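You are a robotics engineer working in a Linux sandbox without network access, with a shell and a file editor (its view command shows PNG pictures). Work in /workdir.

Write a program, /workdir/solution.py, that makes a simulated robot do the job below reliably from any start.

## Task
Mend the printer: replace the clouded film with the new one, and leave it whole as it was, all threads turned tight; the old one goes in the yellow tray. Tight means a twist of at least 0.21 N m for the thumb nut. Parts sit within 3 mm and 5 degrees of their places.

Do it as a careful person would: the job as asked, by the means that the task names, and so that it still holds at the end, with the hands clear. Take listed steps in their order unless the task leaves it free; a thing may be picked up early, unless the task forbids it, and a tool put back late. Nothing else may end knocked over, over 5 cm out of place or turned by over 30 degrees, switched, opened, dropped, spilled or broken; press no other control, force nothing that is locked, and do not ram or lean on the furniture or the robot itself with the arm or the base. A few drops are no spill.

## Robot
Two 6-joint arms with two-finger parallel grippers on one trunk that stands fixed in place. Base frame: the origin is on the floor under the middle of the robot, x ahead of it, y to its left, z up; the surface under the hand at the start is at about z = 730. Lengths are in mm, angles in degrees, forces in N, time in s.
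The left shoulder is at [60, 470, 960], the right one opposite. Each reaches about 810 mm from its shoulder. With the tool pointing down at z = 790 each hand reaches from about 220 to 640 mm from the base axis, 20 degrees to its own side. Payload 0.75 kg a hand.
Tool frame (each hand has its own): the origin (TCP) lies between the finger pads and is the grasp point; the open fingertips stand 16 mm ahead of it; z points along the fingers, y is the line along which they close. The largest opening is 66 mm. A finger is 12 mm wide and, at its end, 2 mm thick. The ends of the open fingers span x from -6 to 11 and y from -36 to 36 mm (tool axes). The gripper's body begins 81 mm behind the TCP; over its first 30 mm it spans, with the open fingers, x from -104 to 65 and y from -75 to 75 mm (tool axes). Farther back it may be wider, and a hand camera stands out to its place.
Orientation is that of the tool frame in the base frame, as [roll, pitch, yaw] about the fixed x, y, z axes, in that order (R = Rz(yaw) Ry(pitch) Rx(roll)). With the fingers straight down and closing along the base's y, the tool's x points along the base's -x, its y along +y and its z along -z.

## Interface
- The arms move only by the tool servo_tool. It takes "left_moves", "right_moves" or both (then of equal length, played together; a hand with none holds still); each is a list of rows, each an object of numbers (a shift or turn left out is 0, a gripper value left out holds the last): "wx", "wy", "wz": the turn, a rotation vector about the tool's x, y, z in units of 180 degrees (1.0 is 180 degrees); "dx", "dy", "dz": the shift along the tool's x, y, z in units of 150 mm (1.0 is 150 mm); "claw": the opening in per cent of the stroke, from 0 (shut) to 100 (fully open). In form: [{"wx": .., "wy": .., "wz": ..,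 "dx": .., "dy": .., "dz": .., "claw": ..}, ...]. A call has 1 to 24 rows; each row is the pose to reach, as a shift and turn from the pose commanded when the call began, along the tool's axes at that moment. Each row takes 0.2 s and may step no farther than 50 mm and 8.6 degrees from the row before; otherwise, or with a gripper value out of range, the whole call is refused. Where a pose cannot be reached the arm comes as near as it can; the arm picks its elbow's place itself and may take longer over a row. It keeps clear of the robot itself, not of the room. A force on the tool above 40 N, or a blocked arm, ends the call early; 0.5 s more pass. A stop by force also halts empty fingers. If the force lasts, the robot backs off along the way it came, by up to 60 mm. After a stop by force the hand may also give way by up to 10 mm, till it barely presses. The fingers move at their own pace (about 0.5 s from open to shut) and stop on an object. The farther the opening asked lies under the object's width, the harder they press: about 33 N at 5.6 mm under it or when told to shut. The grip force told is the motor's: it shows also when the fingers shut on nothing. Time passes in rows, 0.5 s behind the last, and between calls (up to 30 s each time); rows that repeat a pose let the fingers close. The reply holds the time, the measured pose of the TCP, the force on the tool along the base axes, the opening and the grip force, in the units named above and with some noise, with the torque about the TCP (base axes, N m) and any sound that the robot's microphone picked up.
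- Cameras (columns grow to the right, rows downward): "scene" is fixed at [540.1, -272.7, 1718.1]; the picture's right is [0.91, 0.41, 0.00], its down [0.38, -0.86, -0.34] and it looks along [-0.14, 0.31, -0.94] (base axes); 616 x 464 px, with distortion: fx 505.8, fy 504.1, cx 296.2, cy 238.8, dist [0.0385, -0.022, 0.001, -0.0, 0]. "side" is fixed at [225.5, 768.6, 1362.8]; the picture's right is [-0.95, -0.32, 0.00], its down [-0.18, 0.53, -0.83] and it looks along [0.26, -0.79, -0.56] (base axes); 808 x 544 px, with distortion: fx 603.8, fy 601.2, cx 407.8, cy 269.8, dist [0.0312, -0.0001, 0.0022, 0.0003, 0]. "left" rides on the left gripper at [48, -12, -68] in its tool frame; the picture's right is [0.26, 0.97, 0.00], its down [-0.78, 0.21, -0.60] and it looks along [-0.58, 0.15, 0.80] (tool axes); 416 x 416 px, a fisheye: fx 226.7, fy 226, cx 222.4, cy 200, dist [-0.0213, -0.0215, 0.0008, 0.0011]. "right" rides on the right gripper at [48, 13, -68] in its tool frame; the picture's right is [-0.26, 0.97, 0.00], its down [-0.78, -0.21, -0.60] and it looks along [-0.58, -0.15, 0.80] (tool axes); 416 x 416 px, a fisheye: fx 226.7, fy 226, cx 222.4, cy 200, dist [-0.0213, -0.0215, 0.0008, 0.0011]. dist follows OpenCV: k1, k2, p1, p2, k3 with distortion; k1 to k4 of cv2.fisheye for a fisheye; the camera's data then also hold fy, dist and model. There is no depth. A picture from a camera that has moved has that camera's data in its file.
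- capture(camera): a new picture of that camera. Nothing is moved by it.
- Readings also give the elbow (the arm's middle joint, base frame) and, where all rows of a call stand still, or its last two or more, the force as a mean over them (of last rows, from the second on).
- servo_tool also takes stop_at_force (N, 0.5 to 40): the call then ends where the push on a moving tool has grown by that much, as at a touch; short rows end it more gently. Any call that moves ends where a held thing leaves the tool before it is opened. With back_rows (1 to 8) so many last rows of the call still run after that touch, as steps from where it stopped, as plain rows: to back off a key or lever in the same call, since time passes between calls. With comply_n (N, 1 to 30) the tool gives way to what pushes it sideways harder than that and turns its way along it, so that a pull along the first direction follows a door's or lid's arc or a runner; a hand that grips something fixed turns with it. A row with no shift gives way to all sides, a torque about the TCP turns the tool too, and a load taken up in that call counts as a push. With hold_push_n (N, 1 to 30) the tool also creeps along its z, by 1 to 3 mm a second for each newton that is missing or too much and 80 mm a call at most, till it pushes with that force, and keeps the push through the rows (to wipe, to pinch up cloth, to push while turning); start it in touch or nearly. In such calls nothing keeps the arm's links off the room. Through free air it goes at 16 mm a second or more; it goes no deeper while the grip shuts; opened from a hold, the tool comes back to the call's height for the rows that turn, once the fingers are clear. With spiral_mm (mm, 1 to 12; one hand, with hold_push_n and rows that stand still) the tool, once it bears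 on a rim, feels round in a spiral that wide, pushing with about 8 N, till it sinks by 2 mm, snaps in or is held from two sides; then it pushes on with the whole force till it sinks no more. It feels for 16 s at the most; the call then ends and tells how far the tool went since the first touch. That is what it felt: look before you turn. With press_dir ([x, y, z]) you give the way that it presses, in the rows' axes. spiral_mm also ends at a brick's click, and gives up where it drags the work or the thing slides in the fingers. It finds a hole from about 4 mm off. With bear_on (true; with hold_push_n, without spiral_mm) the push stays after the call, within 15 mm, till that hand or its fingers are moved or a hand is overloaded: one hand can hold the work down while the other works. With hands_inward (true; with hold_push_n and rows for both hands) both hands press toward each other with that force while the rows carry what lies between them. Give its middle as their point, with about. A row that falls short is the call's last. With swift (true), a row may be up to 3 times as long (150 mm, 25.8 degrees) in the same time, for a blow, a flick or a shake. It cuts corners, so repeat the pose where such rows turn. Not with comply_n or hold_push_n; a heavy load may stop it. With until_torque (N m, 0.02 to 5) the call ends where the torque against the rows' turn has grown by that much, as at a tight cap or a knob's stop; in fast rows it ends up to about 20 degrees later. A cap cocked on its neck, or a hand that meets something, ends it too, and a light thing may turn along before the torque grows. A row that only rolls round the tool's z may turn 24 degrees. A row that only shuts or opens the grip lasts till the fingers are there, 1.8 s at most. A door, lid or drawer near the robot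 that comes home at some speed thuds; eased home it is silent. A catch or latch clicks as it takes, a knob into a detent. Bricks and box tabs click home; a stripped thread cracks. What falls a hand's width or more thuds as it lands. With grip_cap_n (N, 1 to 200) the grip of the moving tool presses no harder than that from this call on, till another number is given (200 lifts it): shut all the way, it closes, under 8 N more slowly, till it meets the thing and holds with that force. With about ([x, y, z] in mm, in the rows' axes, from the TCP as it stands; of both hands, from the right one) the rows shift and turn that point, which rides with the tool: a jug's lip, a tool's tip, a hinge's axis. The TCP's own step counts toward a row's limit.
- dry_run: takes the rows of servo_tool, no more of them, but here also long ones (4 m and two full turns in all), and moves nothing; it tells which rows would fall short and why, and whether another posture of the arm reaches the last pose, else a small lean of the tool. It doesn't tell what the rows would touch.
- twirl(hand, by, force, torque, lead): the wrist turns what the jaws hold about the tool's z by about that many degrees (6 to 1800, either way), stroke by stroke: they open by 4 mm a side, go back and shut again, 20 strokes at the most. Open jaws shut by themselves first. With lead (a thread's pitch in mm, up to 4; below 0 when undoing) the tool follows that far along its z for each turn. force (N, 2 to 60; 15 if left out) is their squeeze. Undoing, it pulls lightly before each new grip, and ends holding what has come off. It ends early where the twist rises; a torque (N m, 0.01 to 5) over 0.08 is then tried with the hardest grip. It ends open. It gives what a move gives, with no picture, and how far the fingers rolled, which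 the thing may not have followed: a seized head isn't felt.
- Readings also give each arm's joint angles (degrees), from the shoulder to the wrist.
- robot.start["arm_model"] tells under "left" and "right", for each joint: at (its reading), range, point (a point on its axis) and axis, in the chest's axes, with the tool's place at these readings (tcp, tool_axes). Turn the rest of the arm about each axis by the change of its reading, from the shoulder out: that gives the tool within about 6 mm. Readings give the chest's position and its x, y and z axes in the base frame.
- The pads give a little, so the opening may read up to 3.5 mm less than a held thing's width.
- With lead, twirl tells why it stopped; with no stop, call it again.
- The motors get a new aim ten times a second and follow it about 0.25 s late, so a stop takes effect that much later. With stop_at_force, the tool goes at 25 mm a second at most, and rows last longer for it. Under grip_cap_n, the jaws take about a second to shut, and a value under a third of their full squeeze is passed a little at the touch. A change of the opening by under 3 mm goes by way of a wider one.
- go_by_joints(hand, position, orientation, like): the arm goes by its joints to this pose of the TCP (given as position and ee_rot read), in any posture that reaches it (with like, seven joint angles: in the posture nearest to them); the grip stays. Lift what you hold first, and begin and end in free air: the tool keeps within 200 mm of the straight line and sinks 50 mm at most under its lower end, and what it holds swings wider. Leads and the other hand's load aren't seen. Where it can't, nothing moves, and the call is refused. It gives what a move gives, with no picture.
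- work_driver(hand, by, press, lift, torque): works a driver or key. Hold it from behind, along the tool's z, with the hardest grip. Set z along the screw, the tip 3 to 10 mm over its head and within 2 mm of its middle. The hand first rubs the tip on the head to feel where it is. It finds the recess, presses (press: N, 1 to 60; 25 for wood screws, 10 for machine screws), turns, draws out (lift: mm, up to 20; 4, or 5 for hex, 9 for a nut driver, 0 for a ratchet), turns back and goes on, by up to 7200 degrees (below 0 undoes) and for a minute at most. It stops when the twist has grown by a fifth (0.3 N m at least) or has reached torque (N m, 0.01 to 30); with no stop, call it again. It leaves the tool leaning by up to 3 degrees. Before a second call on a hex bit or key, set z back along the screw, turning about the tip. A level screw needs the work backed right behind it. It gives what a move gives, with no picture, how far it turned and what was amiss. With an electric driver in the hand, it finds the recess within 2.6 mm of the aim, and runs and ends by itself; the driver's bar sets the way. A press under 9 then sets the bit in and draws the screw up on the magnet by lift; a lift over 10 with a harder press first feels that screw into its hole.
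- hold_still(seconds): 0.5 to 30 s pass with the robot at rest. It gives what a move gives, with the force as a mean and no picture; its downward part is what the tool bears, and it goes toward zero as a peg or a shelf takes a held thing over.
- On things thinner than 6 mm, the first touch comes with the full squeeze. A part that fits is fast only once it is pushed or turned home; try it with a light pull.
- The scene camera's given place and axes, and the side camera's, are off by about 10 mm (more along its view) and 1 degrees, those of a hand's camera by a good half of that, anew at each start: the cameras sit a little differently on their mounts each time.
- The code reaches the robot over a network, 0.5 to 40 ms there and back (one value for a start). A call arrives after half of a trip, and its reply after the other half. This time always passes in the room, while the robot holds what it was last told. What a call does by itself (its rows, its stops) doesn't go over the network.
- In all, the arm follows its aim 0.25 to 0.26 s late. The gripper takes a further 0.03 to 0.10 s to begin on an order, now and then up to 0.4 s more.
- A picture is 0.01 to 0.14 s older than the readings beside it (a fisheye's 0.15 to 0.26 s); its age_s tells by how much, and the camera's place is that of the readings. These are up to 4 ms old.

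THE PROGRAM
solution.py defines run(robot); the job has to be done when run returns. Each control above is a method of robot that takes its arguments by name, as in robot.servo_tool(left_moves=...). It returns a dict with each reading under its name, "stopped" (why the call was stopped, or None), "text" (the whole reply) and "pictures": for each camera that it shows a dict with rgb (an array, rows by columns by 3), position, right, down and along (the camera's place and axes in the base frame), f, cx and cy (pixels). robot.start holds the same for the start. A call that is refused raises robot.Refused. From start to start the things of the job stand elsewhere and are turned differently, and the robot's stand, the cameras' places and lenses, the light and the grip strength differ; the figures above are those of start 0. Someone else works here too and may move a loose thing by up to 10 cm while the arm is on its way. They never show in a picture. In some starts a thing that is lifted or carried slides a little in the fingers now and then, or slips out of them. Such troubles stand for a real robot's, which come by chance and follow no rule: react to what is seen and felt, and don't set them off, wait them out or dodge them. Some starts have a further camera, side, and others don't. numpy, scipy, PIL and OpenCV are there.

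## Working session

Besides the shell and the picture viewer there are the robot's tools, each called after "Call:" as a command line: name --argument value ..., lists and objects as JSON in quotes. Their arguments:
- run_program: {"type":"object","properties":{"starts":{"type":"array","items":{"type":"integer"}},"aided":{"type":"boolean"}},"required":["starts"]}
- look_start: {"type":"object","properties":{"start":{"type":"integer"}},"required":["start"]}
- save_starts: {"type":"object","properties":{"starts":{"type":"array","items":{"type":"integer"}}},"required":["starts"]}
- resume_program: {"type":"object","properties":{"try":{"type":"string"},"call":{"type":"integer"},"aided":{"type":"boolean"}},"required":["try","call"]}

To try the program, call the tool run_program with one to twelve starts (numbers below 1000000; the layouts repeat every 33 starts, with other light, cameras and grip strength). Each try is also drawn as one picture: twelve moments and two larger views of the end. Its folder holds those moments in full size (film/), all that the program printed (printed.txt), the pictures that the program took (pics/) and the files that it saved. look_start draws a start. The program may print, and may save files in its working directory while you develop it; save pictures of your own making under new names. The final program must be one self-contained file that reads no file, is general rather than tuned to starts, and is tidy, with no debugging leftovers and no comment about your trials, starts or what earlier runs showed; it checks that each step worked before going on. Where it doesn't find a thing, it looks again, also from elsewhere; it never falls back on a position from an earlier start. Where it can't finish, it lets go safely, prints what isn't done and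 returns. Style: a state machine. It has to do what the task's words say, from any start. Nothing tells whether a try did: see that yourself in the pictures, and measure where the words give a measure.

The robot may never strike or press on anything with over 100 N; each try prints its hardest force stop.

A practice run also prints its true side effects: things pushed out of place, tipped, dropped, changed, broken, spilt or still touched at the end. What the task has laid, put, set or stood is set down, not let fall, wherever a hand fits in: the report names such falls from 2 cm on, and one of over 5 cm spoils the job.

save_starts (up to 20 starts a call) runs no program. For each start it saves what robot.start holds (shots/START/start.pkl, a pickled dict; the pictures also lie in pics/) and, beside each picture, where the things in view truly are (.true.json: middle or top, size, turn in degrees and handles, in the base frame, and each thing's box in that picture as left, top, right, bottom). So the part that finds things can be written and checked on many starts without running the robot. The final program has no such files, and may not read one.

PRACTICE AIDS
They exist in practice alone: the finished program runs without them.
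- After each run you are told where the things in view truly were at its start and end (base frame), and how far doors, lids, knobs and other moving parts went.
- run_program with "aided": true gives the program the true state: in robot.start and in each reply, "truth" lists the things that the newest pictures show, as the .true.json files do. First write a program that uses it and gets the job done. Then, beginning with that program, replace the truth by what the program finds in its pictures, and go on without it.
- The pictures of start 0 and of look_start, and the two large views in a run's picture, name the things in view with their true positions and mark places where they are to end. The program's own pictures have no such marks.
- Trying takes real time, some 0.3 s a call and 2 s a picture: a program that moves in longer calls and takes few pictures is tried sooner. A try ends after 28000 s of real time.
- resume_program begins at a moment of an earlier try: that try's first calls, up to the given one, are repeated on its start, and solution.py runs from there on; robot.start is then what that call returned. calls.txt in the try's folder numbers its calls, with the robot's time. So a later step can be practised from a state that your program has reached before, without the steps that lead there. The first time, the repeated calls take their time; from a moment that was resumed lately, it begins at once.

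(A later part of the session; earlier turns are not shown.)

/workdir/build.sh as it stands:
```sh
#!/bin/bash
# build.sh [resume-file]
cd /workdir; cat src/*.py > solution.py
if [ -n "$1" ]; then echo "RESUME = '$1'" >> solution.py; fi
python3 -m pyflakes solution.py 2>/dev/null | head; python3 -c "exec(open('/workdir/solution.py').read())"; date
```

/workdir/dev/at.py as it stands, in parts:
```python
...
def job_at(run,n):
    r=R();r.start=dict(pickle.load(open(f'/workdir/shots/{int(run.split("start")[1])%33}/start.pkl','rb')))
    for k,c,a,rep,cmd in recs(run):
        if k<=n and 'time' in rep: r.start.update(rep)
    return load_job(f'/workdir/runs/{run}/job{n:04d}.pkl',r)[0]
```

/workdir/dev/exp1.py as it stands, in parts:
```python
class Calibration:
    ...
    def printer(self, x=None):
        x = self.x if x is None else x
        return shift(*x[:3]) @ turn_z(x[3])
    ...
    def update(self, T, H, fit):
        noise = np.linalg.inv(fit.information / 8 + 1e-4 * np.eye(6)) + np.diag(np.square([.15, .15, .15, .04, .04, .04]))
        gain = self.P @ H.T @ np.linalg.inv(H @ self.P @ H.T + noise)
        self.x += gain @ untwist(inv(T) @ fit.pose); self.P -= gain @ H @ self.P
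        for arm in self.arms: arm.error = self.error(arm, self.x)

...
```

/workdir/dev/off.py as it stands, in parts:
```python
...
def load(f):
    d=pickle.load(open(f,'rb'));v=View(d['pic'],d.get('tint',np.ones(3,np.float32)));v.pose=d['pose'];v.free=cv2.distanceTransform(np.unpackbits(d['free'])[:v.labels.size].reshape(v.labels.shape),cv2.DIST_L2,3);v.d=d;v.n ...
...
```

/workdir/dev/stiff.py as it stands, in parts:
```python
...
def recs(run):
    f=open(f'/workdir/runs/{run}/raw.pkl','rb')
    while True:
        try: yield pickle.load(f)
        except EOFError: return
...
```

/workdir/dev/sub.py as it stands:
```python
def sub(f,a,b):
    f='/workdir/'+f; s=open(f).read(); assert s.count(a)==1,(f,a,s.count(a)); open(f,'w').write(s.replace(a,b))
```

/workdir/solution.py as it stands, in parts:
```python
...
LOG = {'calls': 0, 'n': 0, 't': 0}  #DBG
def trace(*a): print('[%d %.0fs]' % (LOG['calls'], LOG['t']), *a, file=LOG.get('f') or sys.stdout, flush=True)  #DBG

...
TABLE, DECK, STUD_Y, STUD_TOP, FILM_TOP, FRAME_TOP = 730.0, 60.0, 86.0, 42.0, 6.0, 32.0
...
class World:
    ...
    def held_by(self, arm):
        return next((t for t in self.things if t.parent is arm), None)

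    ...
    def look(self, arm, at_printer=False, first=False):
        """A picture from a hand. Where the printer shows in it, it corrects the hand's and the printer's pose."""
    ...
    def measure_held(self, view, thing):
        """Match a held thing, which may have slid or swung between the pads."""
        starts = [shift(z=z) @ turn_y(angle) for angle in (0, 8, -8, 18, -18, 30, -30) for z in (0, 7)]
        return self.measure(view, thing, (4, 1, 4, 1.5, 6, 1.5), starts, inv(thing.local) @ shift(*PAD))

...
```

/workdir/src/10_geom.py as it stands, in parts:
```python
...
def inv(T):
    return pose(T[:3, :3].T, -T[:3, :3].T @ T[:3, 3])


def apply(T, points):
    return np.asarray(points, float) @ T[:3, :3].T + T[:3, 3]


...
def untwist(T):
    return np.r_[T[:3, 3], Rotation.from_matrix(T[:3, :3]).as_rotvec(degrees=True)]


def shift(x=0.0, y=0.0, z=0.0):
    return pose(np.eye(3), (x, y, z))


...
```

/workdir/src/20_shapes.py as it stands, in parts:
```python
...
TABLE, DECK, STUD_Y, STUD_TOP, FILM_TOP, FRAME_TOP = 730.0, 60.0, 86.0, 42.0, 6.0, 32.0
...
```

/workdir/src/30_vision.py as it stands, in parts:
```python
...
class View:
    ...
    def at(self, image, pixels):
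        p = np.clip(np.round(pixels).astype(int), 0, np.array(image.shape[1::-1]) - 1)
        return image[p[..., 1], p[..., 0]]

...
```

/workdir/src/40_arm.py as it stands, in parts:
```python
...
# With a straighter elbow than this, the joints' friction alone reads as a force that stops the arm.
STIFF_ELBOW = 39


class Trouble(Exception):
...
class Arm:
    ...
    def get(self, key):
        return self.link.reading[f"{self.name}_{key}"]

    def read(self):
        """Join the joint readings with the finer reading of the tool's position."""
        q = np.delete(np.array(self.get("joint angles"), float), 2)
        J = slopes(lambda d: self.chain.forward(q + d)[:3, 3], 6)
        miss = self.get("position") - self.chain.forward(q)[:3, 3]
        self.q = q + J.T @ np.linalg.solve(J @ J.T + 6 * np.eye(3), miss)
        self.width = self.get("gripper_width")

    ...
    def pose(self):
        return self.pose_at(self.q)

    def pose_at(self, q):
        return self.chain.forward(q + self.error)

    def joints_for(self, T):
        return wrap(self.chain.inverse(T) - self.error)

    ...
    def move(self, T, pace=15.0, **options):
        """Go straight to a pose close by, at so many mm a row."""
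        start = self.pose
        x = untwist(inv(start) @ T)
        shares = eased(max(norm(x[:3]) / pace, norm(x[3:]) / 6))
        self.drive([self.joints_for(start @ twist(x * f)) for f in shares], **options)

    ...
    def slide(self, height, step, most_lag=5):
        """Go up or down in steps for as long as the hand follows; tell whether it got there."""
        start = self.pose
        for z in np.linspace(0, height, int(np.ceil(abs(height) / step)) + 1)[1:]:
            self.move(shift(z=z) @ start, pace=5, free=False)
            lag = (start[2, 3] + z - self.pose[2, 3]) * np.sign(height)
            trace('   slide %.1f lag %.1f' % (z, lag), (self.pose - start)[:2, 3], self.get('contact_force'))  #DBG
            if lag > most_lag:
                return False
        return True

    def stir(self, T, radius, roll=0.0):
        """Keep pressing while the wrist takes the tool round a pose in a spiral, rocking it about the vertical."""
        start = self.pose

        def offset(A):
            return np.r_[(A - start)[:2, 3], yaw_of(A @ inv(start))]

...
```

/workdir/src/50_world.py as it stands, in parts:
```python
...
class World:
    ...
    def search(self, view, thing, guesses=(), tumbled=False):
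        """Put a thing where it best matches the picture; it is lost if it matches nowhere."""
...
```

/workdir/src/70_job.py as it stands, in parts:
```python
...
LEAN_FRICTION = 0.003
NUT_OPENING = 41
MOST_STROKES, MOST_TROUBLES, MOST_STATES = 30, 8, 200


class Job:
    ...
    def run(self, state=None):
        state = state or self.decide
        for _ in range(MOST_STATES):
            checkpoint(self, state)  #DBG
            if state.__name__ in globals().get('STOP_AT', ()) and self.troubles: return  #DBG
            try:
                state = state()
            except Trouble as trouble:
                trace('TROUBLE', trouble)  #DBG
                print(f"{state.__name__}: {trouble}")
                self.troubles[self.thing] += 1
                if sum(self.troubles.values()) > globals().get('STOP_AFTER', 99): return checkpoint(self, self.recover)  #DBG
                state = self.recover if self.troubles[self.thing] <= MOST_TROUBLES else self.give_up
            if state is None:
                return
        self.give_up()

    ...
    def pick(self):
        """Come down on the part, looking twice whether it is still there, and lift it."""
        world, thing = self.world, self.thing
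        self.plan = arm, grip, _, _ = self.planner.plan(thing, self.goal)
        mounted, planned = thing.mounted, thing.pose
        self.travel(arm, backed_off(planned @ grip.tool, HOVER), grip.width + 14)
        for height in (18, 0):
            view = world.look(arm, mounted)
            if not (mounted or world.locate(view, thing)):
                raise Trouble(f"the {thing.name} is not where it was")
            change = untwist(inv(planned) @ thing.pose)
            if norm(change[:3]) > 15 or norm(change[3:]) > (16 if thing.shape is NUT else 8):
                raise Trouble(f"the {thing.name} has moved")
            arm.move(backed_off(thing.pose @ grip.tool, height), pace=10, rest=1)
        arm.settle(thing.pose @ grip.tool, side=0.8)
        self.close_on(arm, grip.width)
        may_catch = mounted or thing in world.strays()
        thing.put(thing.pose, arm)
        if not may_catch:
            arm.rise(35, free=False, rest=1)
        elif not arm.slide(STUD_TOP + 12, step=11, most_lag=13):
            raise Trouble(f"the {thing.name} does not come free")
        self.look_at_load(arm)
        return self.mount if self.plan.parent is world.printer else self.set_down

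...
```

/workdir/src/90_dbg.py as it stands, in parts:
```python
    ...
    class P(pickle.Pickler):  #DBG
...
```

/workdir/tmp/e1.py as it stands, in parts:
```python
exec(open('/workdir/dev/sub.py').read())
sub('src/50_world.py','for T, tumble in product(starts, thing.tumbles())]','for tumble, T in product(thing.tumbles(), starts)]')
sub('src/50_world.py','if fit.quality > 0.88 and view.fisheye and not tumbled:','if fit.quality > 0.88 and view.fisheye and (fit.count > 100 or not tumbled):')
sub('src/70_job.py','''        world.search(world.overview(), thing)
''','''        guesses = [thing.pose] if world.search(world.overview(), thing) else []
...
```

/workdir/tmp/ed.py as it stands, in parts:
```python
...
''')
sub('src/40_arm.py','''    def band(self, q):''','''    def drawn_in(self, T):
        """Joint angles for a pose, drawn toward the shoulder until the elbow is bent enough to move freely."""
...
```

View /workdir/tmp/m.png

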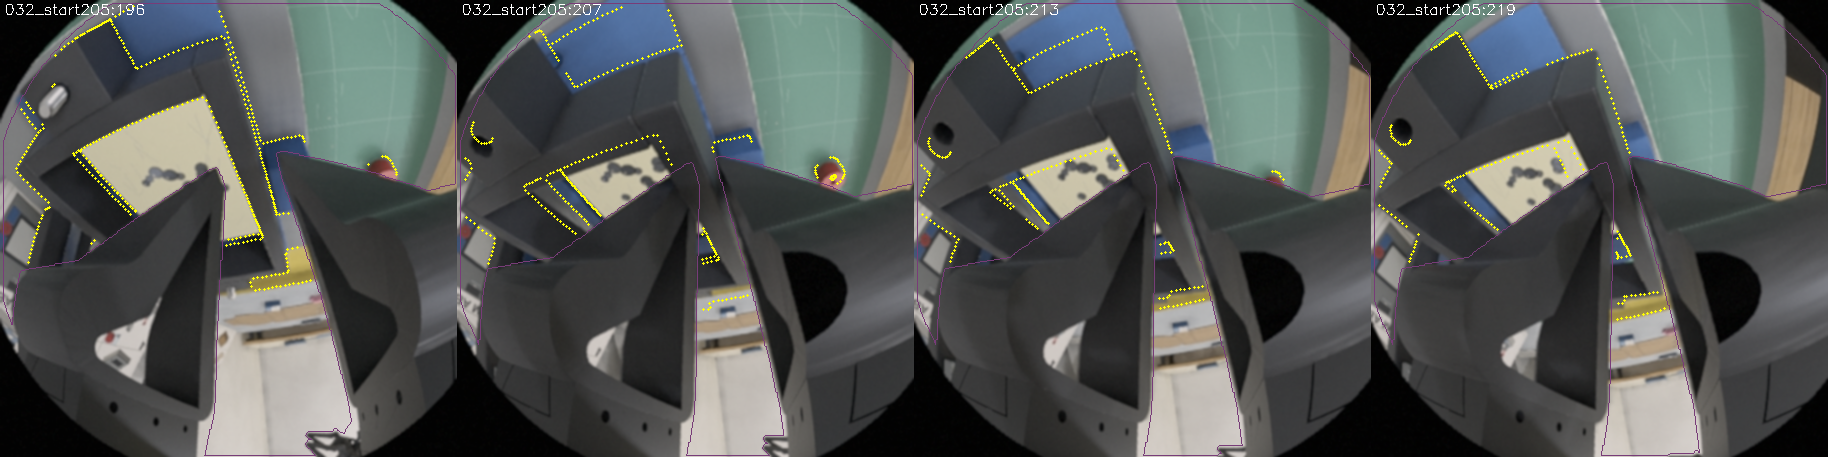

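```bash
cd /workdir && cat dev/at.py; ls runs | cut -c1-3 | uniq -c; grep -h -A14 "STATE pick frame" runs/029_start602/log.txt runs/029_start611/log.txt | cut -c1-150 | grep -v "look\|route"
```

```text
exec(open('/workdir/dev/off.py').read())
exec(open('/workdir/dev/stiff.py').read().split('if __name')[0])
class R: pass
def job_at(run,n):
    r=R();r.start=dict(pickle.load(open(f'/workdir/shots/{int(run.split("start")[1])%33}/start.pkl','rb')))
    for k,c,a,rep,cmd in recs(run):
        if k<=n and 'time' in rep: r.start.update(rep)
    return load_job(f'/workdir/runs/{run}/job{n:04d}.pkl',r)[0]
      1 003
      3 004
      3 005
      1 006
      1 007
      1 008
      1 009
      1 010
      2 011
      2 012
      2 013
      1 014
      3 015
      2 016
      1 017
      4 018
      1 019
      4 020
     12 021
     12 022
     12 023
      6 024
      8 025
     12 029
      6 030
      6 031
      6 032
[132 218s] STATE pick frame cpu 23
[132 218s]   plan frame right yaw 90 lean 0 NoneType [ 537.   -210.    728.37] 0
[137 228s]    settled 0 [-0.49  0.62 -0.51  0.18  0.15  0.19]
[138 229s]   grip 8.3 32.7
[139 231s]    slide 9.6 lag 7.4 [-0.36 -0.81] [3.3, 3.9, -14.4]
[140 232s]    slide 19.2 lag 9.3 [-0.21 -0.5 ] [4.7, 7.2, -15.1]
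[140 232s] TROUBLE the frame sticks on the studs
[140 232s] STATE recover frame cpu 24
[142 234s]    slide -4.7 lag 0.5 [0.21 0.05] [-3.3, -4.9, 3.5]
[143 235s]    slide -9.3 lag -0.0 [-0.01 -0.35] [-11.8, -16.6, 3.3]
[144 236s]    slide -14.0 lag 2.8 [-0.12 -0.57] [-11.9, -15.7, 6.2]
[145 237s]    slide -18.7 lag 7.2 [0.76 0.34] [3.5, 5.1, 14.3]
--
[154 249s] STATE pick frame cpu 29
[154 249s]   plan frame right yaw 90 lean 10 NoneType [ 537.   -210.    728.23] 0
[163 264s]    settled 3 [-0.36 -0.15 -0.52 -0.04  0.36  0.17]
[164 265s]   grip 8.6 32.3
[165 267s]    slide 9.6 lag 4.4 [-0.36 -0.87] [5.3, 7.9, -10.6]
[166 268s]    slide 19.2 lag 3.1 [-0.35  0.52] [7.1, 10.4, -9.3]
[167 270s]    slide 28.8 lag 2.5 [-0.15  0.73] [11.9, 17.6, -8.3]
[168 271s]    slide 38.4 lag 9.3 [-0.68 -0.5 ] [3.5, 5.8, -15.4]
[168 271s] TROUBLE the frame sticks on the studs
[168 271s] STATE recover frame cpu 30
[170 273s]    slide -4.7 lag 1.5 [0.23 0.08] [-1.5, -1.9, 5.7]
--
[186 293s] STATE pick frame cpu 34
[186 293s]   plan frame right yaw 90 lean 0 NoneType [ 537.   -210.    728.39] 0
[192 307s]    settled 0 [ 0.71  0.1   0.1  -0.   -0.   -0.14]
[193 308s]   grip 8.3 33.2
[194 309s]    slide 9.6 lag 3.1 [-0.15 -0.63] [10.2, 15.1, -7.8]
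[195 311s]    slide 19.2 lag 4.7 [-0.97 -1.14] [0.1, 0.8, -10.0]
[196 312s]    slide 28.8 lag 2.2 [ 0.12 -0.27] [17.4, 24.6, -5.1]
[197 314s]    slide 38.4 lag 5.1 [-0.95 -1.51] [-1.8, -2.5, -10.3]
[198 315s]    slide 48.0 lag 6.2 [-1.83 -1.29] [1.4, 1.8, -10.4]
[199 315s]   measure frame q 0.98 236 [0.59 0.34 0.19 0.21 0.07 0.02] 
--
[279 427s] STATE pick frame cpu 57
[279 427s]   plan frame right yaw 90 lean 0 Printer [0. 0. 6.] 0
[281 438s]   search right frame q 0.88 248 [ 536.56 -210.26  728.53] 0 tilt 0 
[283 440s]   search right frame q 0.85 271 [ 536.66 -210.53  728.72] 0 tilt 0 
[285 444s]    settled 1 [-0.46 -0.31 -1.36 -0.35  0.21  0.25]
[286 445s]   grip 8.3 32.7
[288 446s]   measure frame q 0.97 250 [-0.9  -0.05  0.59 -0.03  0.16  0.11] 
[288 446s] STATE mount frame cpu 59
[290 452s]   measure frame q 0.99 234 [-0.18 -0.05 -0.16 -0.09  0.31  0.06] 
--
[134 228s] STATE pick frame cpu 24
[134 228s]   plan frame right yaw 90 lean 0 NoneType [ 555.   -180.    729.25] -30
[141 239s]    settled 2 [ 0.03 -0.14 -0.21  0.26 -0.03  0.17]
[142 240s]   grip 8.6 33.0
[143 241s]    slide 9.6 lag 2.4 [-0.69 -0.79] [9.8, 17.3, -9.3]
[144 243s]    slide 19.2 lag 4.9 [-0.78 -0.65] [1.3, 4.6, -12.4]
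[145 244s]    slide 28.8 lag 8.4 [-0.92 -0.36] [6.0, 10.5, -15.8]
[145 244s] TROUBLE the frame sticks on the studs
[145 244s] STATE recover frame cpu 25
[147 246s]    slide -4.7 lag -0.7 [-0.18 -0.06] [3.4, 3.0, 3.7]
[148 246s]    slide -9.3 lag -1.6 [0.04 0.28] [-13.2, -20.2, -1.2]
[149 247s]    slide -14.0 lag 0.9 [0.22 0.43] [9.3, 14.6, 0.1]
--
[160 261s] STATE pick frame cpu 29
[160 261s]   plan frame right yaw 90 lean 10 NoneType [ 537.   -210.    729.08] -30
[166 275s]    settled 0 [ 0.75 -0.08  1.14 -0.16  0.03  0.1 ]
[167 276s]   grip 8.6 32.9
[168 277s]    slide 9.6 lag 5.1 [-0.91 -1.61] [1.9, 2.1, -11.4]
[169 279s]    slide 19.2 lag 5.5 [-2.15 -1.68] [2.1, 3.4, -12.6]
[170 280s]    slide 28.8 lag 4.9 [-1.67 -1.74] [1.0, 2.2, -11.7]
[171 282s]    slide 38.4 lag 5.3 [-2.06 -1.96] [0.8, 2.7, -10.6]
[172 284s]    slide 48.0 lag 3.5 [-1.19 -2.87] [5.7, 8.5, -8.1]
[173 284s]   measure frame q 0.99 214 [ 1.05  0.12 -0.51 -0.1   0.25  0.02] 
--
[252 390s] STATE pick frame cpu 49
[252 390s]   plan frame right yaw 90 lean 10 Printer [0. 0. 6.] 0
[254 399s]   search right frame q 0.81 234 [ 543.52 -206.56  728.49] -30 tilt 0 
[256 402s]   search right frame q 0.66 208 [ 543.43 -206.38  728.7 ] -30 tilt 0 
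[257 404s]    settled 0 [-0.29  0.19 -0.88 -0.05  0.06  0.07]
[258 405s]   grip 8.6 33.1
[260 407s]   measure frame q 0.97 231 [-0.33  0.16  0.47  0.39 -0.2   0.12] 
[260 407s] STATE mount frame cpu 51
[262 412s]   measure frame q 0.95 207 [-0.08 -0.05 -0.04  0.01  0.29 -0.03] 
```

```bash
cd /workdir && export OMP_NUM_THREADS=1 OPENBLAS_NUM_THREADS=1; cat dev/stiff.py | head -20; cat > dev/lift2.py <<'E'
exec(open('/workdir/dev/at.py').read())
import re,glob
for run in sys.argv[1:]:
  for f in sorted(glob.glob(f'/workdir/runs/{run}*/log.txt')):
    run=f.split('/')[-2]
    t=open(f).read()
    R_={k:(c,a,rep,cmd) for k,c,a,rep,cmd in recs(run)}
    segs=re.split(r'(?=\[\d+ \d+s\] STATE )',t)
    for seg in segs:
        if 'STATE pick frame' in seg and 'slide' in seg:
            n=int(re.match(r'\[(\d+)',seg)[1]); job=job_at(run,n)
            p=re.search(r'plan frame (\w+) yaw (-?\d+) lean (-?\d+)',seg)
            arm=[a for a in job.link.arms if a.name==p[1]][0]
            g=int(re.search(r'\[(\d+) \d+s\]   grip',seg)[1])
            def pose_k(k):
                job.link.reading.update(R_[k][2]); arm.read(); return arm.pose
            T0=pose_k(g); P=job.world.printer.pose; loc=inv(T0)@P@shift(z=FILM_TOP)
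            print(run,p.groups(),'tool at',(inv(P)@T0)[:3,3].round(0),'q',arm.q.round(0))
            for m in re.finditer(r'\[(\d+) \d+s\]    slide (\S+) lag (\S+)',seg):
                k=int(m[1]); F=inv(P)@pose_k(k)@loc
                h=apply(F,[(0,-86,0),(0,86,0)])-[(0,-86,6),(0,86,6)]
                print('   ',m[2],'lag',m[3],'rot',untwist(F)[3:].round(1),'R',h[0].round(1),'L',h[1].round(1),'F',arm.get('contact_force'),'T',arm.get('torque'),'cmd-q',(R_[k][3][arm.name]-arm.q).round(2))
E
python3 dev/lift2.py 032_start205 029_start602 029_start611 029_start600 029_start609 029_start603 031_start206
```

```text
exec(open('/workdir/dev/off.py').read())
def recs(run):
    f=open(f'/workdir/runs/{run}/raw.pkl','rb')
    while True:
        try: yield pickle.load(f)
        except EOFError: return
if __name__=='__main__':
  for run in sys.argv[1:]:
    st=pickle.load(open(f'/workdir/shots/{int(run.split("start")[1])%33}/start.pkl','rb'))
    for name in ('left','right'):
        m=st['arm_model'][name];ch=Chain(np.add(st['chest position'],m['point'][1]),np.sign(m['axis'][0][2]))
        D=[];T=[]
        for n,c,a,r,cmd in recs(run):
            if c!='servo_tool' or name+'_moves' not in a or n<8: continue
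            q=np.delete(r[name+'_joint angles'],2);A=ch.forward(q)
            J=slopes(lambda d:np.r_[(ch.forward(q+d)-A)[:3,3]/1000,np.radians(untwist(ch.forward(q+d)@inv(A))[3:])],6)*57.296
            T.append(-J.T@np.r_[r[name+'_contact_force'],r[name+'_torque']]);
            reach=norm((apply(A,(0,0,-HAND/2))-ch.shoulder)[:2])/1000
            D.append(np.r_[cmd[name]-q,reach])
        D=np.array(D);T=np.array(T);out=[]
032_start205 ('right', '90', '20') tool at [-42. -31.  29.] q [ 55.  52.  56.  10.  57. -44.]
    10.8 lag 2.7 rot [-0.4  0.3  0.2] R [-0.2 -0.4  8.3] L [-0.7 -0.4  7. ] F [10.5, 15.2, -8.3] T [-0.04, 0.16, -0.06] cmd-q [ 0.01 -3.69  0.04 -0.09 -0.36  0.12]
    21.6 lag 7.9 rot [-0.8  0.4  0.3] R [-0.8 -0.6 14.2] L [-1.8 -0.6 11.8] F [4.7, 9.4, -15.1] T [0.12, -0.12, -0.02] cmd-q [-0.06 -4.22  0.47  0.01 -0.28  0.21]
    32.4 lag 10.4 rot [-1.   0.6  0.2] R [-1.6 -1.5 22.5] L [-2.2 -1.5 19.5] F [12.7, 18.8, -15.1] T [-0.21, 0.51, 0.19] cmd-q [-0.22 -4.3  -0.17  0.27 -0.15  0.11]
    43.2 lag 18.5 rot [-1.5  1.   0.1] R [-2.7 -3.1 25.4] L [-3.  -3.2 21. ] F [2.6, 5.3, -22.4] T [0.4, 0.03, 0.13] cmd-q [-0.2  -4.85 -0.61  0.18  0.22  0.11]
029_start602 ('right', '90', '0') tool at [-44. -28.  24.] q [ 54.  55.  49.   2.  75. -40.]
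    9.6 lag 7.4 rot [-0.3  0.1  0. ] R [-0.3 -0.9  2.4] L [-0.5 -0.9  1.6] F [3.3, 3.9, -14.4] T [0.33, -0.06, 0.04] cmd-q [-0.   -3.66 -0.92  0.03  0.88  0.08]
    19.2 lag 9.3 rot [-0.3  0.2  0.1] R [-0.2 -0.5 10. ] L [-0.5 -0.5  9. ] F [4.7, 7.2, -15.1] T [0.16, -0.06, -0.02] cmd-q [ 0.04 -3.99 -0.66  0.06  0.81  0.18]
029_start602 ('right', '90', '10') tool at [-43. -30.  28.] q [ 52.  47.  64.   9.  60. -45.]
    9.6 lag 4.4 rot [-0.3  0.1 -0.1] R [-0.5 -1.1  5.4] L [-0.2 -1.1  4.5] F [5.3, 7.9, -10.6] T [0.28, -0.11, 0.0] cmd-q [ 0.02 -3.38 -0.73 -0.07  0.43  0.06]
    19.2 lag 3.1 rot [-0.2  0.  -0.2] R [-0.6  0.3 16.2] L [ 0.1  0.3 15.7] F [7.1, 10.4, -9.3] T [0.15, -0.24, 0.01] cmd-q [-0.05 -3.41 -0.44  0.28  0.32 -0.27]
    28.8 lag 2.5 rot [-0.1 -0.1 -0.2] R [-0.3  0.6 26.5] L [ 0.2  0.6 26.3] F [11.9, 17.6, -8.3] T [0.14, -0.2, -0.05] cmd-q [-0.25 -3.29 -0.55  0.31  0.48 -0.23]
    38.4 lag 9.3 rot [-0.3  0.3 -0.2] R [-1.  -0.7 29.3] L [-0.5 -0.7 28.2] F [3.5, 5.8, -15.4] T [0.12, -0.13, -0.05] cmd-q [-0.17 -3.8  -0.91  0.13  0.88 -0.06]
029_start602 ('right', '90', '0') tool at [-42. -26.  36.] q [ 54.  54.  49.   2.  76. -39.]
    9.6 lag 3.1 rot [-0.4  0.2  0. ] R [-0.2 -0.8  6.8] L [-0.3 -0.8  5.6] F [10.2, 15.1, -7.8] T [0.3, -0.05, 0.02] cmd-q [ 0.01 -3.55 -0.29  0.08  0.02  0.01]
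    19.2 lag 4.7 rot [-0.7  0.4  0. ] R [-1.1 -1.4 14.9] L [-1.2 -1.4 12.9] F [0.1, 0.8, -10.0] T [0.19, -0.21, -0.02] cmd-q [ 0.   -3.76 -0.2   0.18 -0.24  0.01]
    28.8 lag 2.2 rot [-0.4  0.2  0.3] R [ 0.4 -0.2 27. ] L [-0.6 -0.2 25.6] F [17.4, 24.6, -5.1] T [-0.37, 0.28, 0.02] cmd-q [ 0.02 -3.69  0.14  0.09 -0.33  0.31]
    38.4 lag 5.1 rot [-0.7  0.3 -0.1] R [-1.1 -1.9 33.8] L [-0.9 -1.9 31.8] F [-1.8, -2.5, -10.3] T [0.23, -0.17, 0.0] cmd-q [ 0.   -3.58 -0.62  0.27  0.04  0.05]
    48.0 lag 6.2 rot [-0.7  0.5  0.1] R [-2.  -1.5 42.2] L [-2.2 -1.6 40. ] F [1.4, 1.8, -10.4] T [0.22, -0.12, 0.0] cmd-q [-0.03 -3.64 -0.73  0.16  0.08 -0.15]
029_start611 ('right', '90', '0') tool at [-43. -28.  26.] q [ 58.  48.  62.   2.  72. -30.]
    9.6 lag 2.4 rot [-0.1  0.2  0.2] R [-0.6 -0.7  7.2] L [-1.1 -0.7  6.9] F [9.8, 17.3, -9.3] T [0.16, -0.11, 0.04] cmd-q [ 0.03 -3.05 -0.89 -0.15  0.5   0.27]
    19.2 lag 4.9 rot [-0.2  0.3  0.1] R [-0.8 -0.6 14.2] L [-1.1 -0.6 13.7] F [1.3, 4.6, -12.4] T [0.14, -0.07, 0.01] cmd-q [ 0.03 -3.35 -0.82 -0.37  0.59  0.49]
    28.8 lag 8.4 rot [-0.3  0.4  0. ] R [-1.  -0.4 20.4] L [-1.1 -0.4 19.6] F [6.0, 10.5, -15.8] T [0.03, -0.05, 0.05] cmd-q [-0.01 -3.74 -0.77 -0.37  0.78  0.39]
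029_start611 ('right', '90', '10') tool at [-42. -28.  29.] q [ 56.  42.  73.   9.  58. -35.]
    9.6 lag 5.1 rot [-0.7  0.3  0.1] R [-0.9 -1.8  4.9] L [-1.3 -1.8  2.9] F [1.9, 2.1, -11.4] T [0.24, -0.04, -0.04] cmd-q [ 0.   -3.46 -0.51 -0.08  0.02  0.27]
    19.2 lag 5.5 rot [-0.7  0.5  0.1] R [-2.3 -1.9 14.1] L [-2.5 -1.9 12. ] F [2.1, 3.4, -12.6] T [0.19, -0.03, 0.0] cmd-q [-0.07 -3.41 -0.68  0.01  0.01  0.14]
    28.8 lag 4.9 rot [-0.7  0.5  0.1] R [-1.7 -1.9 24.2] L [-2.1 -1.9 22.2] F [1.0, 2.2, -11.7] T [0.21, -0.05, 0.0] cmd-q [-0.15 -3.38 -0.61 -0.25 -0.08  0.31]
    38.4 lag 5.3 rot [-0.8  0.6  0.1] R [-2.2 -2.2 33.4] L [-2.6 -2.2 31.1] F [0.8, 2.7, -10.6] T [0.18, -0.01, -0.02] cmd-q [-0.01 -3.41 -0.64 -0.24 -0.16  0.28]
    48.0 lag 3.5 rot [-0.9  0.5 -0.2] R [-1.5 -3.3 45.1] L [-1.1 -3.3 42.4] F [5.7, 8.5, -8.1] T [-0.22, 0.26, 0.05] cmd-q [-0.12 -3.21 -0.62  0.   -0.39 -0.06]
029_start600 ('right', '-90', '0') tool at [-43.  26.  26.] q [ 52.  33.  90.   2.  59. 142.]
    9.6 lag 2.1 rot [-0.1  0.  -0.1] R [-0.6 -0.6  7.6] L [-0.3 -0.6  7.4] F [2.5, 4.0, -10.7] T [0.26, -0.22, 0.04] cmd-q [ 0.03 -2.77 -0.74 -0.05  0.51 -0.05]
    19.2 lag 3.1 rot [-0.3  0.1  0.1] R [-0.2 -0.7 16.6] L [-0.4 -0.7 15.8] F [2.6, 2.7, -14.0] T [0.38, -0.14, -0.01] cmd-q [ 0.01 -2.95 -0.63  0.04  0.39 -0.14]
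    28.8 lag 3.0 rot [-0.2  0.  -0. ] R [-0.4 -0.6 26.1] L [-0.4 -0.6 25.6] F [2.0, 1.5, -12.5] T [0.39, -0.16, -0.01] cmd-q [ 0.01 -2.87 -0.76  0.15  0.56 -0.05]
    38.4 lag 3.3 rot [-0.4  0.1 -0.1] R [-0.2 -1.6 35.9] L [ 0.2 -1.6 34.6] F [0.1, -1.3, -12.4] T [0.33, -0.2, 0.09] cmd-q [ 0.08 -2.97 -0.64  0.27  0.27 -0.33]
    48.0 lag 1.2 rot [-0.4  0.1 -0. ] R [-0.4 -1.9 47.6] L [-0.4 -2.  46.3] F [1.6, 1.5, -10.1] T [0.29, -0.21, 0.08] cmd-q [ 0.01 -2.68 -0.7   0.27  0.04 -0.22]
029_start609 ('right', '-90', '0') tool at [-42.  27.  28.] q [ 59.  47.  62.   4.  69. 146.]
    9.6 lag 4.1 rot [-0.2  0.4 -0. ] R [-1.2 -1.5  5.7] L [-1.2 -1.5  4.9] F [2.6, 4.5, -11.1] T [0.48, -0.21, -0.01] cmd-q [ 0.07 -3.24 -0.91 -0.28  0.45  0.18]
    19.2 lag 5.8 rot [-0.3  0.2 -0. ] R [-0.8 -1.5 13.8] L [-0.8 -1.5 13. ] F [1.5, 1.2, -13.5] T [0.58, -0.06, -0.01] cmd-q [ 0.17 -3.32 -1.09 -0.27  0.8   0.32]
    28.8 lag 5.9 rot [-0.5  0.2 -0.1] R [-0.8 -1.6 23.7] L [-0.6 -1.6 22.3] F [1.7, 1.8, -13.5] T [0.49, -0.1, -0.02] cmd-q [-0.   -3.46 -0.85  0.03  0.53 -0.02]
    38.4 lag 6.5 rot [-0.7  0.5 -0.1] R [-0.8 -2.2 33.1] L [-0.6 -2.2 30.8] F [1.2, 2.4, -12.4] T [0.42, -0.17, -0.06] cmd-q [ 0.08 -3.74 -0.44  0.13 -0.   -0.14]
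    48.0 lag 4.6 rot [-0.5  0.2  0. ] R [-0.8 -2.2 44.2] L [-0.9 -2.2 42.8] F [1.5, 1.2, -10.4] T [0.47, -0.2, 0.03] cmd-q [ 0.16 -3.22 -1.04  0.06  0.45  0.08]
029_start603 ('right', '90', '0') tool at [-43. -27.  28.] q [ 53.  32.  91.  -0.  57. -36.]
    9.6 lag 1.6 rot [-0.2  0.1 -0. ] R [-0.8 -1.   8.2] L [-0.7 -1.   7.5] F [2.9, 3.4, -10.3] T [0.3, -0.09, -0.02] cmd-q [-0.03 -2.7  -0.74  0.12  0.3  -0.11]
    19.2 lag 3.3 rot [-0.3  0.1 -0. ] R [-0.6 -1.2 16.1] L [-0.5 -1.2 15.2] F [1.9, 1.5, -12.6] T [0.26, -0.12, 0.05] cmd-q [ 0.03 -2.93 -0.7   0.33  0.37 -0.31]
    28.8 lag 4.5 rot [-0.4  0.2 -0. ] R [-0.8 -1.2 24.6] L [-0.8 -1.2 23.5] F [2.6, 2.9, -12.5] T [0.27, -0.11, 0.02] cmd-q [-0.02 -3.04 -0.77  0.33  0.5  -0.31]
    38.4 lag 2.8 rot [-0.4  0.2 -0. ] R [-1.1 -1.6 35.8] L [-1.1 -1.6 34.7] F [4.1, 3.3, -12.5] T [0.18, -0.22, -0.02] cmd-q [ 0.01 -2.81 -0.81  0.33  0.27 -0.31]
    48.0 lag 3.6 rot [-0.5  0.3  0. ] R [-1.5 -1.7 44.6] L [-1.5 -1.7 43.1] F [1.6, -0.9, -10.6] T [0.25, -0.16, 0.06] cmd-q [-0.02 -2.94 -0.77  0.32  0.17 -0.31]
031_start206 ('right', '0', '0') tool at [-24. -71.  27.] q [50. 48. 62.  1. 68. 46.]
    10.8 lag 6.3 rot [-0.5  0.5 -0. ] R [-1.9 -0.4  4.4] L [-1.8 -0.4  3. ] F [2.1, 2.6, -12.4] T [0.09, -0.14, -0.07] cmd-q [-0.08 -3.75 -0.38 -0.12  0.15 -0.1 ]
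    21.6 lag 7.9 rot [-0.6  0.4 -0.1] R [-2.  -0.3 13.7] L [-1.8 -0.3 12. ] F [1.3, 5.8, -13.9] T [-0.02, -0.17, -0.11] cmd-q [-0.28 -3.89 -0.44 -0.16  0.31 -0.39]
    32.4 lag 6.6 rot [-0.4  0.4 -0. ] R [-1.8 -0.2 25.7] L [-1.7 -0.2 24.5] F [3.5, 5.6, -13.5] T [0.03, -0.11, -0.11] cmd-q [-0.23 -3.67 -0.59 -0.14  0.37 -0.29]
    43.2 lag 7.1 rot [-0.4  0.4 -0.1] R [-2.3 -0.1 36. ] L [-2.  -0.1 34.7] F [0.7, 3.2, -13.1] T [-0.03, -0.15, -0.08] cmd-q [-0.28 -3.66 -0.72 -0.26  0.44 -0.39]
    54.0 lag 5.6 rot [-0.8  0.5 -0.2] R [-0.8 -2.4 48.4] L [-0.1 -2.5 46.1] F [-0.2, 0.7, -12.0] T [0.17, -0.11, -0.05] cmd-q [-0.09 -3.6  -0.53 -0.07 -0.1  -0.39]
```

```bash
cd /workdir && mkdir -p old/s32 && cp src/*.py old/s32/ && cat dev/sub.py && python3 - <<'E'
exec(open('dev/sub.py').read())
sub('src/40_arm.py','''        """Go up or down in steps for as long as the hand follows; tell whether it got there."""
        start = self.pose
        for z in np.linspace(0, height, int(np.ceil(abs(height) / step)) + 1)[1:]:
            self.move(shift(z=z) @ start, pace=5, free=False)
            lag = (start[2, 3] + z - self.pose[2, 3]) * np.sign(height)
            trace('   slide %.1f lag %.1f' % (z, lag), (self.pose - start)[:2, 3], self.get('contact_force'))  #DBG
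            if lag > most_lag:
                return False
        return True
''','''        """Go up or down in steps for as long as the hand follows; tell whether it got there.

        On the way up it steers against the arm's sag, which would cant a part on its studs.
        """
        start, steer = self.pose, np.zeros(6)
        for z in np.linspace(0, height, int(np.ceil(abs(height) / step)) + 1)[1:]:
            self.move(self.pose_at(self.joints_for(shift(z=z) @ start) + steer), pace=5, free=False)
            reached = self.pose[2, 3] - start[2, 3]
            trace('   slide %.1f lag %.1f' % (z, (z - reached) * np.sign(height)), (self.pose - start)[:2, 3], untwist(self.pose @ inv(start))[3:], self.get('contact_force'))  #DBG
            if globals().get('WATCH') and height > 0: watch(self)  #DBG
            if (z - reached) * np.sign(height) > most_lag:
                return False
            if height > 0:
                steer += STEER * (self.joints_for(shift(z=reached) @ start) - self.q)
        return True
''')
sub('src/40_arm.py','STIFF_ELBOW = 39\n','STIFF_ELBOW = 39\nSTEER = 0.6\n')
sub('src/70_job.py',"globals().get('STOP_AT', ()) and self.troubles: return","globals().get('STOP_AT', ()) and (self.troubles or globals().get('ANYWAY')): return")
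sub('src/70_job.py',"arm.slide(STUD_TOP + 12, step=11, most_lag=13)","arm.slide(STUD_TOP + 12, step=LIFT_STEP, most_lag=13)")
sub('src/70_job.py',"NUT_OPENING = 41\n","NUT_OPENING = 41\nLIFT_STEP = 6\n")
open('src/90_dbg.py','a').write('''def watch(arm):  #DBG
    job = LOG['job']; w = job.world; load = w.held_by(arm); keep = load.local, w.printer.x.copy(), w.printer.P.copy(), [a.error for a in job.link.arms]  #DBG
    w.measure_held(w.look(arm), load); trace('      seen', untwist(inv(w.printer.pose @ load.seat) @ load.pose), 'in hand', untwist(inv(keep[0]) @ load.local))  #DBG
    load.local, w.printer.x, w.printer.P = keep[:3]  #DBG
    for a, e in zip(job.link.arms, keep[3]): a.error = e  #DBG
''')
E
./build.sh "032_start205/job0192.pkl 029_start602/job0132.pkl 029_start611/job0134.pkl"; echo "STOP_AT=('set_down','recover'); ANYWAY=True; WATCH=True" >> solution.py
```

```text
def sub(f,a,b):
    f='/workdir/'+f; s=open(f).read(); assert s.count(a)==1,(f,a,s.count(a)); open(f,'w').write(s.replace(a,b))
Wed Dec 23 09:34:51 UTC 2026
```

Call:
resume_program --try "runs/032_start205" --call 192 --aided true

```text
start 205: the program ran to its end; ended at 369 s after 30 calls; force stops 0; side effects: vat wall is still touched; picture: runs/033_start205/film.png
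truly, at the start (base frame, mm): new film middle [383.0, -190.0, 740.0], turned -9.0 degrees; vat frame middle [433.0, 75.0, 809.0], turned -90.0 degrees; thumb nut middle [433.0, 161.0, 832.0], turned -90.0 degrees; thumb nut middle [433.0, -11.0, 832.0], turned -90.0 degrees; clouded film middle [423.0, 75.0, 800.0], turned -90.0 degrees; yellow tray top [405.0, 325.0, 734.0], turned -90.0 degrees; small printer middle [455.0, 75.0, 837.0], turned -90.0 degrees; yellow tray middle [405.0, 325.0, 742.0], turned -90.0 degrees
truly, at the end (base frame, mm): new film middle [383.0, -190.0, 740.0], turned -9.0 degrees; vat frame middle [432.0, 74.0, 860.0], turned -91.0 degrees; thumb nut middle [279.0, 163.0, 740.0], turned 19.0 degrees; thumb nut middle [304.0, -78.0, 740.0], turned 30.0 degrees; clouded film middle [422.0, 75.0, 800.0], turned -90.0 degrees; yellow tray top [405.0, 325.0, 734.0], turned -90.0 degrees; small printer middle [455.0, 75.0, 837.0], turned -90.0 degrees; yellow tray middle [405.0, 325.0, 742.0], turned -90.0 degrees; magnet tin middle [455.0, 610.0, 738.0], turned -98.0 degrees; printed van middle [335.0, 615.0, 739.0], turned 10.0 degrees; vat film leaflet middle [735.0, 232.0, 863.0], turned -94.0 degrees; brown parts box right side middle [383.0, 716.0, 731.0], turned to 0.0 degrees (shut 90.0, open 0.0); brown parts box right back ear middle [467.0, 716.0, 731.0], turned to 0.0 degrees (shut 90.0, open 0.0); brown parts box right front ear middle [296.0, 716.0, 731.0], turned to -0.0 degrees (shut 90.0, open 0.0); brown parts box right lid wing middle [549.0, 727.0, 731.0], turned to 0.0 degrees (shut 90.0, open 0.0); sealed resin bottle middle [790.0, -150.0, 822.0], turned -98.0 degrees
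truly, parts that move: brown parts box right side turns from 90 (shut) to 0 (open) degrees: 0 at the start, 0 to 0 on the way, 0 at the end; brown parts box right back ear turns from 90 (shut) to 0 (open) degrees: 0 at the start, 0 to 0 on the way, 0 at the end; brown parts box right front ear turns from 90 (shut) to 0 (open) degrees: -0 at the start, -0 to -0 on the way, -0 at the end; brown parts box right lid wing turns from 90 (shut) to 0 (open) degrees: 0 at the start, 0 to 0 on the way, 0 at the end
```

```bash
cd /workdir && grep "slide\|seen\|settled\|plan\|TROUB" runs/033_start205/log.txt | cut -c1-200
```

```text
[192 0s]   plan frame right yaw 90 lean 20 NoneType [ 555.   -150.    730.84] 0 tilts 0 0 tool 20
[202 346s]    settled 4 [-0.68  0.27  0.09  0.19 -0.12  0.04]
[204 348s]    slide 6.0 lag 4.2 [-0.43 -0.9 ] [-0.22  0.25  0.1 ] [2.8, 2.5, -11.7]
[205 348s]       seen [-0.14 -1.02  0.87 -0.17  0.27  0.07] in hand [-0.75  0.13 -0.43  0.01  0.09  0.03]
[206 350s]    slide 12.0 lag 6.8 [-0.35 -0.87] [-0.41  0.05  0.05] [4.6, 5.6, -14.6]
[207 350s]       seen [-0.25 -0.99  4.41 -0.26  0.38  0.13] in hand [-0.89  0.22 -0.39  0.11  0.42  0.12]
[208 352s]    slide 18.0 lag 7.2 [-0.31 -0.88] [-0.27  0.16  0.  ] [4.2, 4.9, -13.6]
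[209 352s]       seen [-0.31 -0.99 10.3   0.02  0.57  0.1 ] in hand [-0.92  0.28 -0.21  0.26  0.5   0.13]
[210 354s]    slide 24.0 lag 4.5 [-0.04 -0.17] [ 0.08  0.26 -0.02] [4.5, 6.0, -9.1]
[211 354s]       seen [-0.26 -0.35 19.2   0.47  0.76  0.11] in hand [-1.    0.31 -0.06  0.4   0.57  0.14]
[212 356s]    slide 30.0 lag 4.5 [-0.01 -0.54] [ 0.04  0.08 -0.06] [1.5, 0.2, -10.0]
[213 356s]       seen [-0.5  -0.63 25.89  0.74  0.78  0.17] in hand [-1.28  0.37  0.36  0.69  0.75  0.28]
[214 358s]    slide 36.0 lag 5.2 [-0.33  0.2 ] [-0.25  0.09 -0.11] [0.8, -0.6, -11.3]
[215 358s]       seen [-0.62  0.09 30.51  0.16  0.58  0.09] in hand [-1.03  0.39 -0.12  0.4   0.55  0.22]
[216 360s]    slide 42.0 lag 1.8 [-0.74  0.98] [ 0.31 -0.11  0.47] [11.9, 17.3, -6.8]
[217 360s]       seen [-1.07  1.55 39.82  0.48  0.3   0.43] in hand [-0.77  0.3  -0.47  0.14  0.43  0.01]
[218 364s]    slide 48.0 lag 3.4 [ 0.14 -0.33] [-0.19 -0.09 -0.  ] [-0.6, -0.6, -10.3]
[219 364s]       seen [-0.44 -0.17 45.04  0.56  0.69  0.24] in hand [-1.38  0.37  0.45  0.71  0.83  0.28]
[220 367s]    slide 54.0 lag 3.8 [-0.78 -0.33] [-0.09  0.3  -0.35] [0.5, 2.0, -9.6]
[221 367s]       seen [-1.49 -0.35 50.46  0.69  1.11 -0.06] in hand [-1.4   0.41  0.47  0.75  0.85  0.31]
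```

```bash
cd /workdir && ./build.sh "032_start205/job0192.pkl 029_start602/job0132.pkl 029_start611/job0134.pkl"; echo "STOP_AT=('set_down','recover'); ANYWAY=True" >> solution.py
```

```text
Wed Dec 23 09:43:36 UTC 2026
```

Call:
resume_program --try "runs/032_start205" --call 192

```text
start 205: the program ran to its end; ended at 361 s after 21 calls; force stops 0; side effects: vat wall is still touched; picture: runs/034_start205/film.png
truly, at the start (base frame, mm): new film middle [383.0, -190.0, 740.0], turned -9.0 degrees; vat frame middle [433.0, 75.0, 809.0], turned -90.0 degrees; thumb nut middle [433.0, 161.0, 832.0], turned -90.0 degrees; thumb nut middle [433.0, -11.0, 832.0], turned -90.0 degrees; clouded film middle [423.0, 75.0, 800.0], turned -90.0 degrees; yellow tray top [405.0, 325.0, 734.0], turned -90.0 degrees; small printer middle [455.0, 75.0, 837.0], turned -90.0 degrees; yellow tray middle [405.0, 325.0, 742.0], turned -90.0 degrees
truly, at the end (base frame, mm): new film middle [383.0, -190.0, 740.0], turned -9.0 degrees; vat frame middle [432.0, 76.0, 858.0], turned -90.0 degrees; thumb nut middle [279.0, 163.0, 740.0], turned 19.0 degrees; thumb nut middle [304.0, -78.0, 740.0], turned 30.0 degrees; clouded film middle [422.0, 75.0, 800.0], turned -90.0 degrees; yellow tray top [405.0, 325.0, 734.0], turned -90.0 degrees; small printer middle [455.0, 75.0, 837.0], turned -90.0 degrees; yellow tray middle [405.0, 325.0, 742.0], turned -90.0 degrees; magnet tin middle [455.0, 610.0, 738.0], turned -98.0 degrees; printed van middle [335.0, 615.0, 739.0], turned 10.0 degrees; vat film leaflet middle [735.0, 232.0, 863.0], turned -94.0 degrees; brown parts box right side middle [383.0, 716.0, 731.0], turned to 0.0 degrees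 (shut 90.0, open 0.0); brown parts box right back ear middle [467.0, 716.0, 731.0], turned to 0.0 degrees (shut 90.0, open 0.0); brown parts box right front ear middle [296.0, 716.0, 731.0], turned to -0.0 degrees (shut 90.0, open 0.0); brown parts box right lid wing middle [549.0, 727.0, 731.0], turned to 0.0 degrees (shut 90.0, open 0.0); sealed resin bottle middle [790.0, -150.0, 822.0], turned -98.0 degrees
truly, parts that move: brown parts box right side turns from 90 (shut) to 0 (open) degrees: 0 at the start, 0 to 0 on the way, 0 at the end; brown parts box right back ear turns from 90 (shut) to 0 (open) degrees: 0 at the start, 0 to 0 on the way, 0 at the end; brown parts box right front ear turns from 90 (shut) to 0 (open) degrees: -0 at the start, -0 to -0 on the way, -0 at the end; brown parts box right lid wing turns from 90 (shut) to 0 (open) degrees: 0 at the start, 0 to 0 on the way, 0 at the end
```

Call:
resume_program --try "runs/029_start602" --call 132

```text
start 602: the program ran to its end; ended at 240 s after 16 calls; force stops 0; side effects: vat wall is still touched; picture: runs/035_start602/film.png
truly, at the start (base frame, mm): new film middle [387.0, -224.0, 740.0], turned 73.0 degrees; vat frame middle [433.0, 25.0, 809.0], turned -90.0 degrees; thumb nut middle [433.0, 111.0, 832.0], turned -90.0 degrees; thumb nut middle [433.0, -61.0, 832.0], turned -90.0 degrees; clouded film middle [423.0, 25.0, 800.0], turned -90.0 degrees; yellow tray top [405.0, 275.0, 734.0], turned -90.0 degrees; small printer middle [455.0, 25.0, 837.0], turned -90.0 degrees; yellow tray middle [405.0, 275.0, 742.0], turned -90.0 degrees
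truly, at the end (base frame, mm): new film middle [387.0, -224.0, 740.0], turned 73.0 degrees; vat frame middle [433.0, 25.0, 862.0], turned -90.0 degrees; thumb nut middle [284.0, 102.0, 740.0], turned 1.0 degrees; thumb nut middle [310.0, -88.0, 740.0], turned 30.0 degrees; clouded film middle [422.0, 25.0, 800.0], turned -90.0 degrees; yellow tray top [405.0, 275.0, 734.0], turned -90.0 degrees; small printer middle [455.0, 25.0, 837.0], turned -90.0 degrees; yellow tray middle [405.0, 275.0, 742.0], turned -90.0 degrees; magnet tin middle [455.0, 560.0, 738.0], turned -98.0 degrees; printed van middle [335.0, 565.0, 739.0], turned 10.0 degrees; brown parts box right side middle [383.0, 666.0, 731.0], turned to 0.0 degrees (shut 90.0, open 0.0); brown parts box right back ear middle [467.0, 666.0, 731.0], turned to 0.0 degrees (shut 90.0, open 0.0); brown parts box right front ear middle [297.0, 666.0, 731.0], turned to -0.0 degrees (shut 90.0, open 0.0); vat film leaflet middle [708.0, 288.0, 863.0], turned -92.0 degrees; brown parts box right lid wing middle [549.0, 677.0, 731.0], turned to 0.0 degrees (shut 90.0, open 0.0); brown parts box middle [383.0, 770.0, 731.0], turned -90.0 degrees
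truly, parts that move: brown parts box right side turns from 90 (shut) to 0 (open) degrees: 0 at the start, 0 to 0 on the way, 0 at the end; brown parts box right back ear turns from 90 (shut) to 0 (open) degrees: 0 at the start, 0 to 0 on the way, 0 at the end; brown parts box right front ear turns from 90 (shut) to 0 (open) degrees: -0 at the start, -0 to -0 on the way, -0 at the end; brown parts box right lid wing turns from 90 (shut) to 0 (open) degrees: 0 at the start, 0 to 0 on the way, 0 at the end
```

Call:
resume_program --try "runs/029_start611" --call 134

```text
start 611: the program ran to its end; ended at 250 s after 17 calls; force stops 0; side effects: vat wall is still touched; picture: runs/036_start611/film.png
truly, at the start (base frame, mm): new film middle [357.0, -146.0, 740.0], turned -4.0 degrees; vat frame middle [383.0, 25.0, 809.0], turned -90.0 degrees; thumb nut middle [383.0, 111.0, 832.0], turned -90.0 degrees; thumb nut middle [383.0, -61.0, 832.0], turned -90.0 degrees; clouded film middle [373.0, 25.0, 800.0], turned -90.0 degrees; yellow tray top [355.0, 275.0, 734.0], turned -90.0 degrees; small printer middle [405.0, 25.0, 837.0], turned -90.0 degrees; yellow tray middle [355.0, 275.0, 742.0], turned -90.0 degrees; vat film leaflet middle [664.0, 214.0, 863.0], turned -97.0 degrees
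truly, at the end (base frame, mm): new film middle [357.0, -146.0, 740.0], turned -4.0 degrees; vat frame middle [385.0, 26.0, 859.0], turned -90.0 degrees; thumb nut middle [266.0, 136.0, 740.0], turned -61.0 degrees; thumb nut middle [265.0, -26.0, 740.0], turned 59.0 degrees; clouded film middle [373.0, 25.0, 800.0], turned -90.0 degrees; yellow tray top [355.0, 275.0, 734.0], turned -90.0 degrees; small printer middle [405.0, 25.0, 837.0], turned -90.0 degrees; yellow tray middle [355.0, 275.0, 742.0], turned -90.0 degrees; magnet tin middle [405.0, 560.0, 738.0], turned -98.0 degrees; printed van middle [285.0, 565.0, 739.0], turned 10.0 degrees; vat film leaflet middle [664.0, 214.0, 863.0], turned -97.0 degrees; brown parts box right back ear middle [417.0, 666.0, 731.0], turned to 0.0 degrees (shut 90.0, open 0.0); brown parts box right side middle [333.0, 666.0, 731.0], turned to 0.0 degrees (shut 90.0, open 0.0); brown parts box right lid wing middle [499.0, 677.0, 731.0], turned to 0.0 degrees (shut 90.0, open 0.0); brown parts box right front ear middle [247.0, 666.0, 731.0], turned to -0.0 degrees (shut 90.0, open 0.0); brown parts box back wall middle [418.0, 770.0, 731.0], turned to -0.0 degrees (shut 90.0, open 0.0)
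truly, parts that move: brown parts box right back ear turns from 90 (shut) to 0 (open) degrees: 0 at the start, 0 to 0 on the way, 0 at the end; brown parts box right side turns from 90 (shut) to 0 (open) degrees: 0 at the start, 0 to 0 on the way, 0 at the end; brown parts box right lid wing turns from 90 (shut) to 0 (open) degrees: 0 at the start, 0 to 0 on the way, 0 at the end; brown parts box right front ear turns from 90 (shut) to 0 (open) degrees: -0 at the start, -0 to -0 on the way, -0 at the end; brown parts box back wall turns from 90 (shut) to 0 (open) degrees: -0 at the start, -0 to -0 on the way, -0 at the end
```

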